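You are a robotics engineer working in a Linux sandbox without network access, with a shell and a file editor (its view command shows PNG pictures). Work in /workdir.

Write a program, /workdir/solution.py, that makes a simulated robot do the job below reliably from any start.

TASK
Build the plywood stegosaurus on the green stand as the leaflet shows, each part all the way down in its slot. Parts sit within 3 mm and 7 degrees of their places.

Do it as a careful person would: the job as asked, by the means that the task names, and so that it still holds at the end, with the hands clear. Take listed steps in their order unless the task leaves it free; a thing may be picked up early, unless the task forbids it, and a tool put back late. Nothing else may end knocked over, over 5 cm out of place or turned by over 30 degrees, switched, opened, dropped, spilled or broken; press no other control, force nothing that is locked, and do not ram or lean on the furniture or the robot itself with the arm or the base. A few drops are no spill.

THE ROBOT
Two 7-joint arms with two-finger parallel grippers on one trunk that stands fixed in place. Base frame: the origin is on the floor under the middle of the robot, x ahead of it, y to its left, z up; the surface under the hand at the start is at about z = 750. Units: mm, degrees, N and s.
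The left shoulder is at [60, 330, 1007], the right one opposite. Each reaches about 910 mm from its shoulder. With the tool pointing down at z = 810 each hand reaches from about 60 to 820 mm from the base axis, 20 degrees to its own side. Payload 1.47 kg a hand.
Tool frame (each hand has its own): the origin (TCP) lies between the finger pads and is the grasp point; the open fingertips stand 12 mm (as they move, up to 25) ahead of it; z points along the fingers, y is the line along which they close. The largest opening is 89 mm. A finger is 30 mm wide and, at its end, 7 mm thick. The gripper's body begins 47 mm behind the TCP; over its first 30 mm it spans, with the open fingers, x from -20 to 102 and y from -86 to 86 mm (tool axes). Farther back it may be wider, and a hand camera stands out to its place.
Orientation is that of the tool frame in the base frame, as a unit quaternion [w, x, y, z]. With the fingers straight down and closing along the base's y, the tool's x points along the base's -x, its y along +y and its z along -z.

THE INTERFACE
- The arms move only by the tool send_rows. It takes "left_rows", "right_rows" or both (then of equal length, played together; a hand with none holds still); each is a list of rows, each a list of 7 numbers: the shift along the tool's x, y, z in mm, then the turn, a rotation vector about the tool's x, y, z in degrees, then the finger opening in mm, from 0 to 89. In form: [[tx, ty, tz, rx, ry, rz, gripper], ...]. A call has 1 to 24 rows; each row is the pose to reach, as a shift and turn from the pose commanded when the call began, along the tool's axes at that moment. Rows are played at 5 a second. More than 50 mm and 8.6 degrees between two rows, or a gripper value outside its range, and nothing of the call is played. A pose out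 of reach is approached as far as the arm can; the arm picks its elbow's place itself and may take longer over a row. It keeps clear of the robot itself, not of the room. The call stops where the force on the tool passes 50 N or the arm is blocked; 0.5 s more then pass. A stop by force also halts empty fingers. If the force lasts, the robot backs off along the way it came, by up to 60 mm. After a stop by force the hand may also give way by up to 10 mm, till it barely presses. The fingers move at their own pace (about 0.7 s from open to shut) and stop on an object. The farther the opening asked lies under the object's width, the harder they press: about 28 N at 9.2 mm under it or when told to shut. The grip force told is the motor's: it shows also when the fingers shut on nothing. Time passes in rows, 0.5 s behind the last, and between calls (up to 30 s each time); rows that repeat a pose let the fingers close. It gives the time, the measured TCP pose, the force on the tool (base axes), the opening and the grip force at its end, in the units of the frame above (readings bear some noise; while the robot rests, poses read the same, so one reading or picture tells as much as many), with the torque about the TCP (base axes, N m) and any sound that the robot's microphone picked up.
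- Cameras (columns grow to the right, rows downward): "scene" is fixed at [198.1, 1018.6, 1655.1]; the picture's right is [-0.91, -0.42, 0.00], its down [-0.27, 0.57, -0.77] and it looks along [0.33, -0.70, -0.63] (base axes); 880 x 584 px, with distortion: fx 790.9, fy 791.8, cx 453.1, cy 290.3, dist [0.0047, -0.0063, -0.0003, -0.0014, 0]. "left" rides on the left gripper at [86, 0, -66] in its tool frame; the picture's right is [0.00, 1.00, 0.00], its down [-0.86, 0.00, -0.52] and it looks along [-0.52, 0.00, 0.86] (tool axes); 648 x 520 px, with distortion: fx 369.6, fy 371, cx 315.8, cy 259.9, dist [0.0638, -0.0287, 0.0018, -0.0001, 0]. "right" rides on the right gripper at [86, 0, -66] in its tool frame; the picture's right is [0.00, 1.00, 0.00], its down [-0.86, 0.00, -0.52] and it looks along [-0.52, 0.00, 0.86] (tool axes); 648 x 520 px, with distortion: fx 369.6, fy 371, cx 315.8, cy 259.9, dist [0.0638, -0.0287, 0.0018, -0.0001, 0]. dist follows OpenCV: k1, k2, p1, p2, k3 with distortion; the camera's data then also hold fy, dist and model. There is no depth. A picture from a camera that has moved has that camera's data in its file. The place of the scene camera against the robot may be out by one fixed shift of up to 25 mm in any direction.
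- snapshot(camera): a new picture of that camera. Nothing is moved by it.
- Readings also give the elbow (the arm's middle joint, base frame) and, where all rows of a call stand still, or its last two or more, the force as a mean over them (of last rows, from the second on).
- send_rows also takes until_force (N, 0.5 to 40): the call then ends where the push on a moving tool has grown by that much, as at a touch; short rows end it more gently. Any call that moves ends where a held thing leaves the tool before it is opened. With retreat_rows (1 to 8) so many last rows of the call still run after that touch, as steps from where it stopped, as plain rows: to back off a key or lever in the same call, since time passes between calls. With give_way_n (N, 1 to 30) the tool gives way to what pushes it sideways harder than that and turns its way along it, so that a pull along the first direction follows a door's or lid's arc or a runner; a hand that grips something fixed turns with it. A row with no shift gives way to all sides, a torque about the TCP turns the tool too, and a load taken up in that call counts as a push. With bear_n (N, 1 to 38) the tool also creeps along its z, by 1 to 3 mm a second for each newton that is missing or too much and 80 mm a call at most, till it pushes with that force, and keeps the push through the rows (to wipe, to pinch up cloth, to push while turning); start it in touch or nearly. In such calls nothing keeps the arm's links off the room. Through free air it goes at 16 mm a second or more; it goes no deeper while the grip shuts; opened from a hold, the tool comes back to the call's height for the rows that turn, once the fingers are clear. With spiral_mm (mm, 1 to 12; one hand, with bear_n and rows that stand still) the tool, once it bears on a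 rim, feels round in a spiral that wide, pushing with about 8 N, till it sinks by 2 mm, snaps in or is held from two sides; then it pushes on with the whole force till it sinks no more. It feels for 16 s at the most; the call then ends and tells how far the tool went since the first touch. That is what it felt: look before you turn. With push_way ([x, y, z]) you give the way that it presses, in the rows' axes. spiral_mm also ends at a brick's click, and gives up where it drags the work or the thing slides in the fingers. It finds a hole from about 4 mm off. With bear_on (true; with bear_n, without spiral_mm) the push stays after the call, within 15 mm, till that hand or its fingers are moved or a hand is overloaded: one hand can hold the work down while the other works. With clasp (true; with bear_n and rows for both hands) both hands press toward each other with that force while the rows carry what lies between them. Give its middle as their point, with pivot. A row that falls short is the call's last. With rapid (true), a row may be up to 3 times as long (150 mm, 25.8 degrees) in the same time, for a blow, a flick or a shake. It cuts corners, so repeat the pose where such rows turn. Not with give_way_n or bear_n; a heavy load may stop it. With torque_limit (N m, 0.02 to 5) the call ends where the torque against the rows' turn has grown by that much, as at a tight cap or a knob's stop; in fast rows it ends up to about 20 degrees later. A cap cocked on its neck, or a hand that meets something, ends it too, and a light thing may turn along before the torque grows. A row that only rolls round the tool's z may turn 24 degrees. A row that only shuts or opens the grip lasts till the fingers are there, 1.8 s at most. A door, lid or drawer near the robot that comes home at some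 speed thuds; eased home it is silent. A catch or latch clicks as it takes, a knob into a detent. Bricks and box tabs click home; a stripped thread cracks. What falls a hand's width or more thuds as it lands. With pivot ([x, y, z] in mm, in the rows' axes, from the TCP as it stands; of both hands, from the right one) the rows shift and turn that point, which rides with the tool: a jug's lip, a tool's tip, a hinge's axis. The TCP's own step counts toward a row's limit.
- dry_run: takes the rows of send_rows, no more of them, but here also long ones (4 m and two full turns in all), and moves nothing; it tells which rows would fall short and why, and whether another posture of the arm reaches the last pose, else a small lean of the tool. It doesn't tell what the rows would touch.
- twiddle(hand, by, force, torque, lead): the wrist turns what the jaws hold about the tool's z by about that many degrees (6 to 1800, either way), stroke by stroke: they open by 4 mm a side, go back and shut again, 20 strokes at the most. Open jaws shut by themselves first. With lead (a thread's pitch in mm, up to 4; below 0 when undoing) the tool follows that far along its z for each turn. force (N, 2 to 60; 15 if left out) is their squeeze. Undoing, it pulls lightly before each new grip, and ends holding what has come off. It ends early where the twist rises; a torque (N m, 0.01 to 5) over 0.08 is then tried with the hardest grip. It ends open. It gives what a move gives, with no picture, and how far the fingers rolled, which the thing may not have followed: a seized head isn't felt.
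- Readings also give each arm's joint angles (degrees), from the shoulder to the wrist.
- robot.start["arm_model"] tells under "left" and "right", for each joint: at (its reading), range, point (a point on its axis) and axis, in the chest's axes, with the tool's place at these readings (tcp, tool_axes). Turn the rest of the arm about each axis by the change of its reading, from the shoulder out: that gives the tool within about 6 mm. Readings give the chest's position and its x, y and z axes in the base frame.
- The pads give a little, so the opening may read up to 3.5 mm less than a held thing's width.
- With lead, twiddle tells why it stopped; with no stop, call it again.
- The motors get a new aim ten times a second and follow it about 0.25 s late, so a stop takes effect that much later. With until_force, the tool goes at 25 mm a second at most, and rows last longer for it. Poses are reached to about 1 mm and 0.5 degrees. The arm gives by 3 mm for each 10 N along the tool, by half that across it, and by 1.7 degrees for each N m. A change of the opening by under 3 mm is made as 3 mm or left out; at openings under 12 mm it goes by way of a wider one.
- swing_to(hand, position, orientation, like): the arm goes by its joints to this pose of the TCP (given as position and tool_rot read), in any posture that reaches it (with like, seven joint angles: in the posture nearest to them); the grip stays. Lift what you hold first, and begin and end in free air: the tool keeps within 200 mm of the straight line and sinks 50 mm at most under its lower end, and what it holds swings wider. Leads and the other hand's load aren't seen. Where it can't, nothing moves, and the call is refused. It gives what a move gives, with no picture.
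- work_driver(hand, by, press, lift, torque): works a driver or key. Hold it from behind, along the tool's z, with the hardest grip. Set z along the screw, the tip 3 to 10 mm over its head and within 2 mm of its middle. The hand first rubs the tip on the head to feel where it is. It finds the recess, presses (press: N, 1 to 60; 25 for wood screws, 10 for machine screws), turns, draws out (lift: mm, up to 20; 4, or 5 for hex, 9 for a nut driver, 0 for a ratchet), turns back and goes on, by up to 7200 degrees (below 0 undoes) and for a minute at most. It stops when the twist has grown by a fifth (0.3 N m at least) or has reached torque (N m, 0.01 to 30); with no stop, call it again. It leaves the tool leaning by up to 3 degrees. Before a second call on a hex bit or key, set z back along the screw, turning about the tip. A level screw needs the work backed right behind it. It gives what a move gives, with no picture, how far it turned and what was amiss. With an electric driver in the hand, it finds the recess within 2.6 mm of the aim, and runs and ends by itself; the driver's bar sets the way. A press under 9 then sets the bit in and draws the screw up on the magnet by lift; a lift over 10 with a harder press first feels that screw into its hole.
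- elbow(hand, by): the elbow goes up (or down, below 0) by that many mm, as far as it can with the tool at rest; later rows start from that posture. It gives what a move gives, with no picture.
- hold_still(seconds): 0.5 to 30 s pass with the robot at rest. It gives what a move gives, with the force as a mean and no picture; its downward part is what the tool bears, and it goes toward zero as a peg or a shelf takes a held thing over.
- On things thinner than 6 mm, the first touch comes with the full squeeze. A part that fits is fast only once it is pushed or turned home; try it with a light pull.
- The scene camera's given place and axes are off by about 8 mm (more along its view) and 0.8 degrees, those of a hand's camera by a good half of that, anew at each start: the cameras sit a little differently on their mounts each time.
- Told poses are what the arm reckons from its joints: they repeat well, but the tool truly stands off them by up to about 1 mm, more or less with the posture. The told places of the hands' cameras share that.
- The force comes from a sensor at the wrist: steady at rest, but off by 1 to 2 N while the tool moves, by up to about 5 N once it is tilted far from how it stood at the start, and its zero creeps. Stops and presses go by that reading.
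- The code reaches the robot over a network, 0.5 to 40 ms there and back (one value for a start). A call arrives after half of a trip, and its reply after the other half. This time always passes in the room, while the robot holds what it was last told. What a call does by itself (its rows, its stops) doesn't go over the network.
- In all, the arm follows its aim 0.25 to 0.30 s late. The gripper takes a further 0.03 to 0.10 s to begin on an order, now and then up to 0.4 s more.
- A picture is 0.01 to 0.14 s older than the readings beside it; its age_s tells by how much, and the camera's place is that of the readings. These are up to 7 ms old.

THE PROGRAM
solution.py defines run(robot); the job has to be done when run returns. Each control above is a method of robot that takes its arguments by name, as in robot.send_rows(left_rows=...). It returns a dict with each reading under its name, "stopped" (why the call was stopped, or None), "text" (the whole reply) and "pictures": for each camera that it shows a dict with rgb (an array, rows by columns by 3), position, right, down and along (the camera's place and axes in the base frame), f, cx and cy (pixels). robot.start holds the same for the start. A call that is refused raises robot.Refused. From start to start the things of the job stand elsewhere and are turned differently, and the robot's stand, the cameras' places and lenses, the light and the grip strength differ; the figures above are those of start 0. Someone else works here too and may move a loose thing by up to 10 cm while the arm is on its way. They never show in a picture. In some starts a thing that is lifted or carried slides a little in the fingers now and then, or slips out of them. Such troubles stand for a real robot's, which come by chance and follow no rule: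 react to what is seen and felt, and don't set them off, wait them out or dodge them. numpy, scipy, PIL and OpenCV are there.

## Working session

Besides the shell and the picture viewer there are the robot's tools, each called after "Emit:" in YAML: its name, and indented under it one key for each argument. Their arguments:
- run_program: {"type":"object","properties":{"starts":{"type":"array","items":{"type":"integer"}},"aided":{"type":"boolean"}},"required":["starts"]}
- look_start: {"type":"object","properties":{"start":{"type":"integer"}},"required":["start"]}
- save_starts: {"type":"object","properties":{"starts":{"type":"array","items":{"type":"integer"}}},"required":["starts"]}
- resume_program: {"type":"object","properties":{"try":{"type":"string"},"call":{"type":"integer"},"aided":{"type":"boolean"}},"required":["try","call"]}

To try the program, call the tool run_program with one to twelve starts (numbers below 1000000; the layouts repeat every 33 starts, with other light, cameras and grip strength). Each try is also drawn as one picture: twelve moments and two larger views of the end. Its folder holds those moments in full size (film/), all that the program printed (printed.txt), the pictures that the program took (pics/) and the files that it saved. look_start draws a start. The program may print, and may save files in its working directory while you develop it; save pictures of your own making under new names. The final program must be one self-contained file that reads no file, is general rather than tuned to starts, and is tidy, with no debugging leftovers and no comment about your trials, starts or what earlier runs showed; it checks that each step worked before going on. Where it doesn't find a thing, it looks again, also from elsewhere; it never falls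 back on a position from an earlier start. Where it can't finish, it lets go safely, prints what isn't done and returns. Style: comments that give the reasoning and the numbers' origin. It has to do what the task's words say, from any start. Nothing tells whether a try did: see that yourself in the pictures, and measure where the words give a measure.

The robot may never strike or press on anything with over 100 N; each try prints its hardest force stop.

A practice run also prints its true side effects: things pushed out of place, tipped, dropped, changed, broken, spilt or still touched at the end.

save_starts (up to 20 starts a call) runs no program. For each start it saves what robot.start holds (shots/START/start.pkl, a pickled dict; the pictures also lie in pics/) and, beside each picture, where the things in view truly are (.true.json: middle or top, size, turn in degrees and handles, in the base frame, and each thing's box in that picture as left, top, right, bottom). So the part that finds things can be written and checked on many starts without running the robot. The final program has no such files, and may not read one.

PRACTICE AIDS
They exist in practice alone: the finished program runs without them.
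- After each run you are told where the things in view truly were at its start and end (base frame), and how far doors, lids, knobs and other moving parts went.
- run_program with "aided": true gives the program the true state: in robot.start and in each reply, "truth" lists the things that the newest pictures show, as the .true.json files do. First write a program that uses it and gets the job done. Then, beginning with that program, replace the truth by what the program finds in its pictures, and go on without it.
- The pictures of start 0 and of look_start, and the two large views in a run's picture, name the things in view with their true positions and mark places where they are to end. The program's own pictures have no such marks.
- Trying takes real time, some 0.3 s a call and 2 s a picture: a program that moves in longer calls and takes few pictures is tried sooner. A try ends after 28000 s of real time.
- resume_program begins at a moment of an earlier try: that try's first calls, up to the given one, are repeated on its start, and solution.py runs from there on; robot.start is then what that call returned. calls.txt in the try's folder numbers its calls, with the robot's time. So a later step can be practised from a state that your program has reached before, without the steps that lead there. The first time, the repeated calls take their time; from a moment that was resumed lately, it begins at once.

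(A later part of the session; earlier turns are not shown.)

```bash
cd /workdir && ls -la src dev && cat dev/build.sh
```

```text
dev:
total 280
drwxr-xr-x 2 agent agent  4096 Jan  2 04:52 .
drwxr-xr-x 8 agent agent  4096 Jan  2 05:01 ..
-rw-r--r-- 1 agent agent  1674 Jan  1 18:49 base0.py
-rw-r--r-- 1 agent agent  1979 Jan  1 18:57 base1.py
-rw-r--r-- 1 agent agent   281 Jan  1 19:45 bb.py
-rw-r--r-- 1 agent agent  2016 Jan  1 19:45 bb2.py
-rwxr-xr-x 1 agent agent   173 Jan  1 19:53 build.sh
-rw-r--r-- 1 agent agent  1631 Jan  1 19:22 calib0.py
-rw-r--r-- 1 agent agent  1380 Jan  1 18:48 cam.py
-rw-r--r-- 1 agent agent  1190 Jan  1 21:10 colstat.py
-rw-r--r-- 1 agent agent  4496 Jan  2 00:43 cs.py
-rw-r--r-- 1 agent agent  2373 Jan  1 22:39 dump.py
-rw-r--r-- 1 agent agent  1523 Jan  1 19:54 e1.py
-rw-r--r-- 1 agent agent   537 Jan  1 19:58 e2.py
-rw-r--r-- 1 agent agent  1226 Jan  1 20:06 e3.py
-rw-r--r-- 1 agent agent   866 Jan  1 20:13 e4.py
-rw-r--r-- 1 agent agent  1686 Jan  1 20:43 e5.py
-rw-r--r-- 1 agent agent  3495 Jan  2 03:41 e6.py
-rw-r--r-- 1 agent agent   857 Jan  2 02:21 e7.py
-rw-r--r-- 1 agent agent 16549 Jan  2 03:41 e8.py
-rw-r--r-- 1 agent agent   380 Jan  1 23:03 ed.py
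-rw-r--r-- 1 agent agent   650 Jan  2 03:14 ends.py
-rw-r--r-- 1 agent agent  1389 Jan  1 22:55 evalfit.py
-rw-r--r-- 1 agent agent  1129 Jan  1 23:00 evalseek.py
-rw-r--r-- 1 agent agent   982 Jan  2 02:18 evalsup.py
-rw-r--r-- 1 agent agent  2566 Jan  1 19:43 flat.py
-rw-r--r-- 1 agent agent  2293 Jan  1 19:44 flat2.py
-rw-r--r-- 1 agent agent  3180 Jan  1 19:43 flatposes.pkl
-rw-r--r-- 1 agent agent   982 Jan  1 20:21 gripsim.py
-rw-r--r-- 1 agent agent   567 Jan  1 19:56 h1.py
-rw-r--r-- 1 agent agent  1492 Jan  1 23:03 harness.py
-rw-r--r-- 1 agent agent   986 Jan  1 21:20 kd.py
-rw-r--r-- 1 agent agent  2618 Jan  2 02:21 kin.py
-rw-r--r-- 1 agent agent  1520 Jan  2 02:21 kin1.py
-rw-r--r-- 1 agent agent  1097 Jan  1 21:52 kin2.py
-rw-r--r-- 1 agent agent 27092 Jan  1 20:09 layouts.pkl
-rw-r--r-- 1 agent agent  2270 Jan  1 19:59 layouts.py
-rw-r--r-- 1 agent agent  1350 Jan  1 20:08 leaf.py
-rw-r--r-- 1 agent agent  1145 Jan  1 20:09 leaf2.py
-rw-r--r-- 1 agent agent  1143 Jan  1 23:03 lg.py
-rw-r--r-- 1 agent agent  2244 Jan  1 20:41 lib.py
-rw-r--r-- 1 agent agent   239 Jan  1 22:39 mkcases.py
-rw-r--r-- 1 agent agent  1905 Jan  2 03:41 mkres.py
-rw-r--r-- 1 agent agent   900 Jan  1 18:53 mont.py
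-rw-r--r-- 1 agent agent   457 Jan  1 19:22 mount0.pkl
-rw-r--r-- 1 agent agent   634 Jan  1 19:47 pr.py
-rw-r--r-- 1 agent agent  1081 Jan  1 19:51 pr2.py
-rw-r--r-- 1 agent agent  1261 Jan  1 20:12 pushsim.py
-rw-r--r-- 1 agent agent   944 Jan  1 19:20 rect.py
-rw-r--r-- 1 agent agent  1599 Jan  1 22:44 replay.py
-rw-r--r-- 1 agent agent  2740 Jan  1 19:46 rk.py
-rw-r--r-- 1 agent agent  1254 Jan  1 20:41 rp.py
-rw-r--r-- 1 agent agent  2566 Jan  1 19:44 shapefit.py
-rw-r--r-- 1 agent agent   795 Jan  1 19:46 sk.py
-rwxr-xr-x 1 agent agent   514 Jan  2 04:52 sum.sh
-rw-r--r-- 1 agent agent   701 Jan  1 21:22 surv.py
-rw-r--r-- 1 agent agent   869 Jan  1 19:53 t1.py
-rw-r--r-- 1 agent agent  1670 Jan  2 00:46 x1.py
-rw-r--r-- 1 agent agent  1138 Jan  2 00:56 x2.py

src:
total 156
drwxr-xr-x 2 agent agent  4096 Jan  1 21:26 .
drwxr-xr-x 8 agent agent  4096 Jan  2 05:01 ..
-rw-r--r-- 1 agent agent  2150 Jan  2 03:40 10_geometry.py
-rw-r--r-- 1 agent agent  7992 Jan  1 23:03 20_shapes.py
-rw-r--r-- 1 agent agent  9219 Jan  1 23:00 25_kit.py
-rw-r--r-- 1 agent agent 13156 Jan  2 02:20 30_vision.py
-rw-r--r-- 1 agent agent  9899 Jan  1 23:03 40_arm.py
-rw-r--r-- 1 agent agent  9951 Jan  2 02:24 45_travel.py
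-rw-r--r-- 1 agent agent  5313 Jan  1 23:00 50_finding.py
-rw-r--r-- 1 agent agent  7245 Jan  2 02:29 55_bench.py
-rw-r--r-- 1 agent agent  9750 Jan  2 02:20 58_search.py
-rw-r--r-- 1 agent agent  6812 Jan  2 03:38 60_stand.py
-rw-r--r-- 1 agent agent 11865 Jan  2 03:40 65_grasping.py
-rw-r--r-- 1 agent agent 14490 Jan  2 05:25 70_handling.py
-rw-r--r-- 1 agent agent  9165 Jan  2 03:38 75_building.py
-rw-r--r-- 1 agent agent  4562 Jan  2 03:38 80_run.py
#!/bin/bash
# usage: build.sh [extra files...]
cd /workdir; cat src/[0-9]*.py "$@" > solution.py; python3 -m py_compile solution.py && wc -l solution.py; rm -rf __pycache__
```

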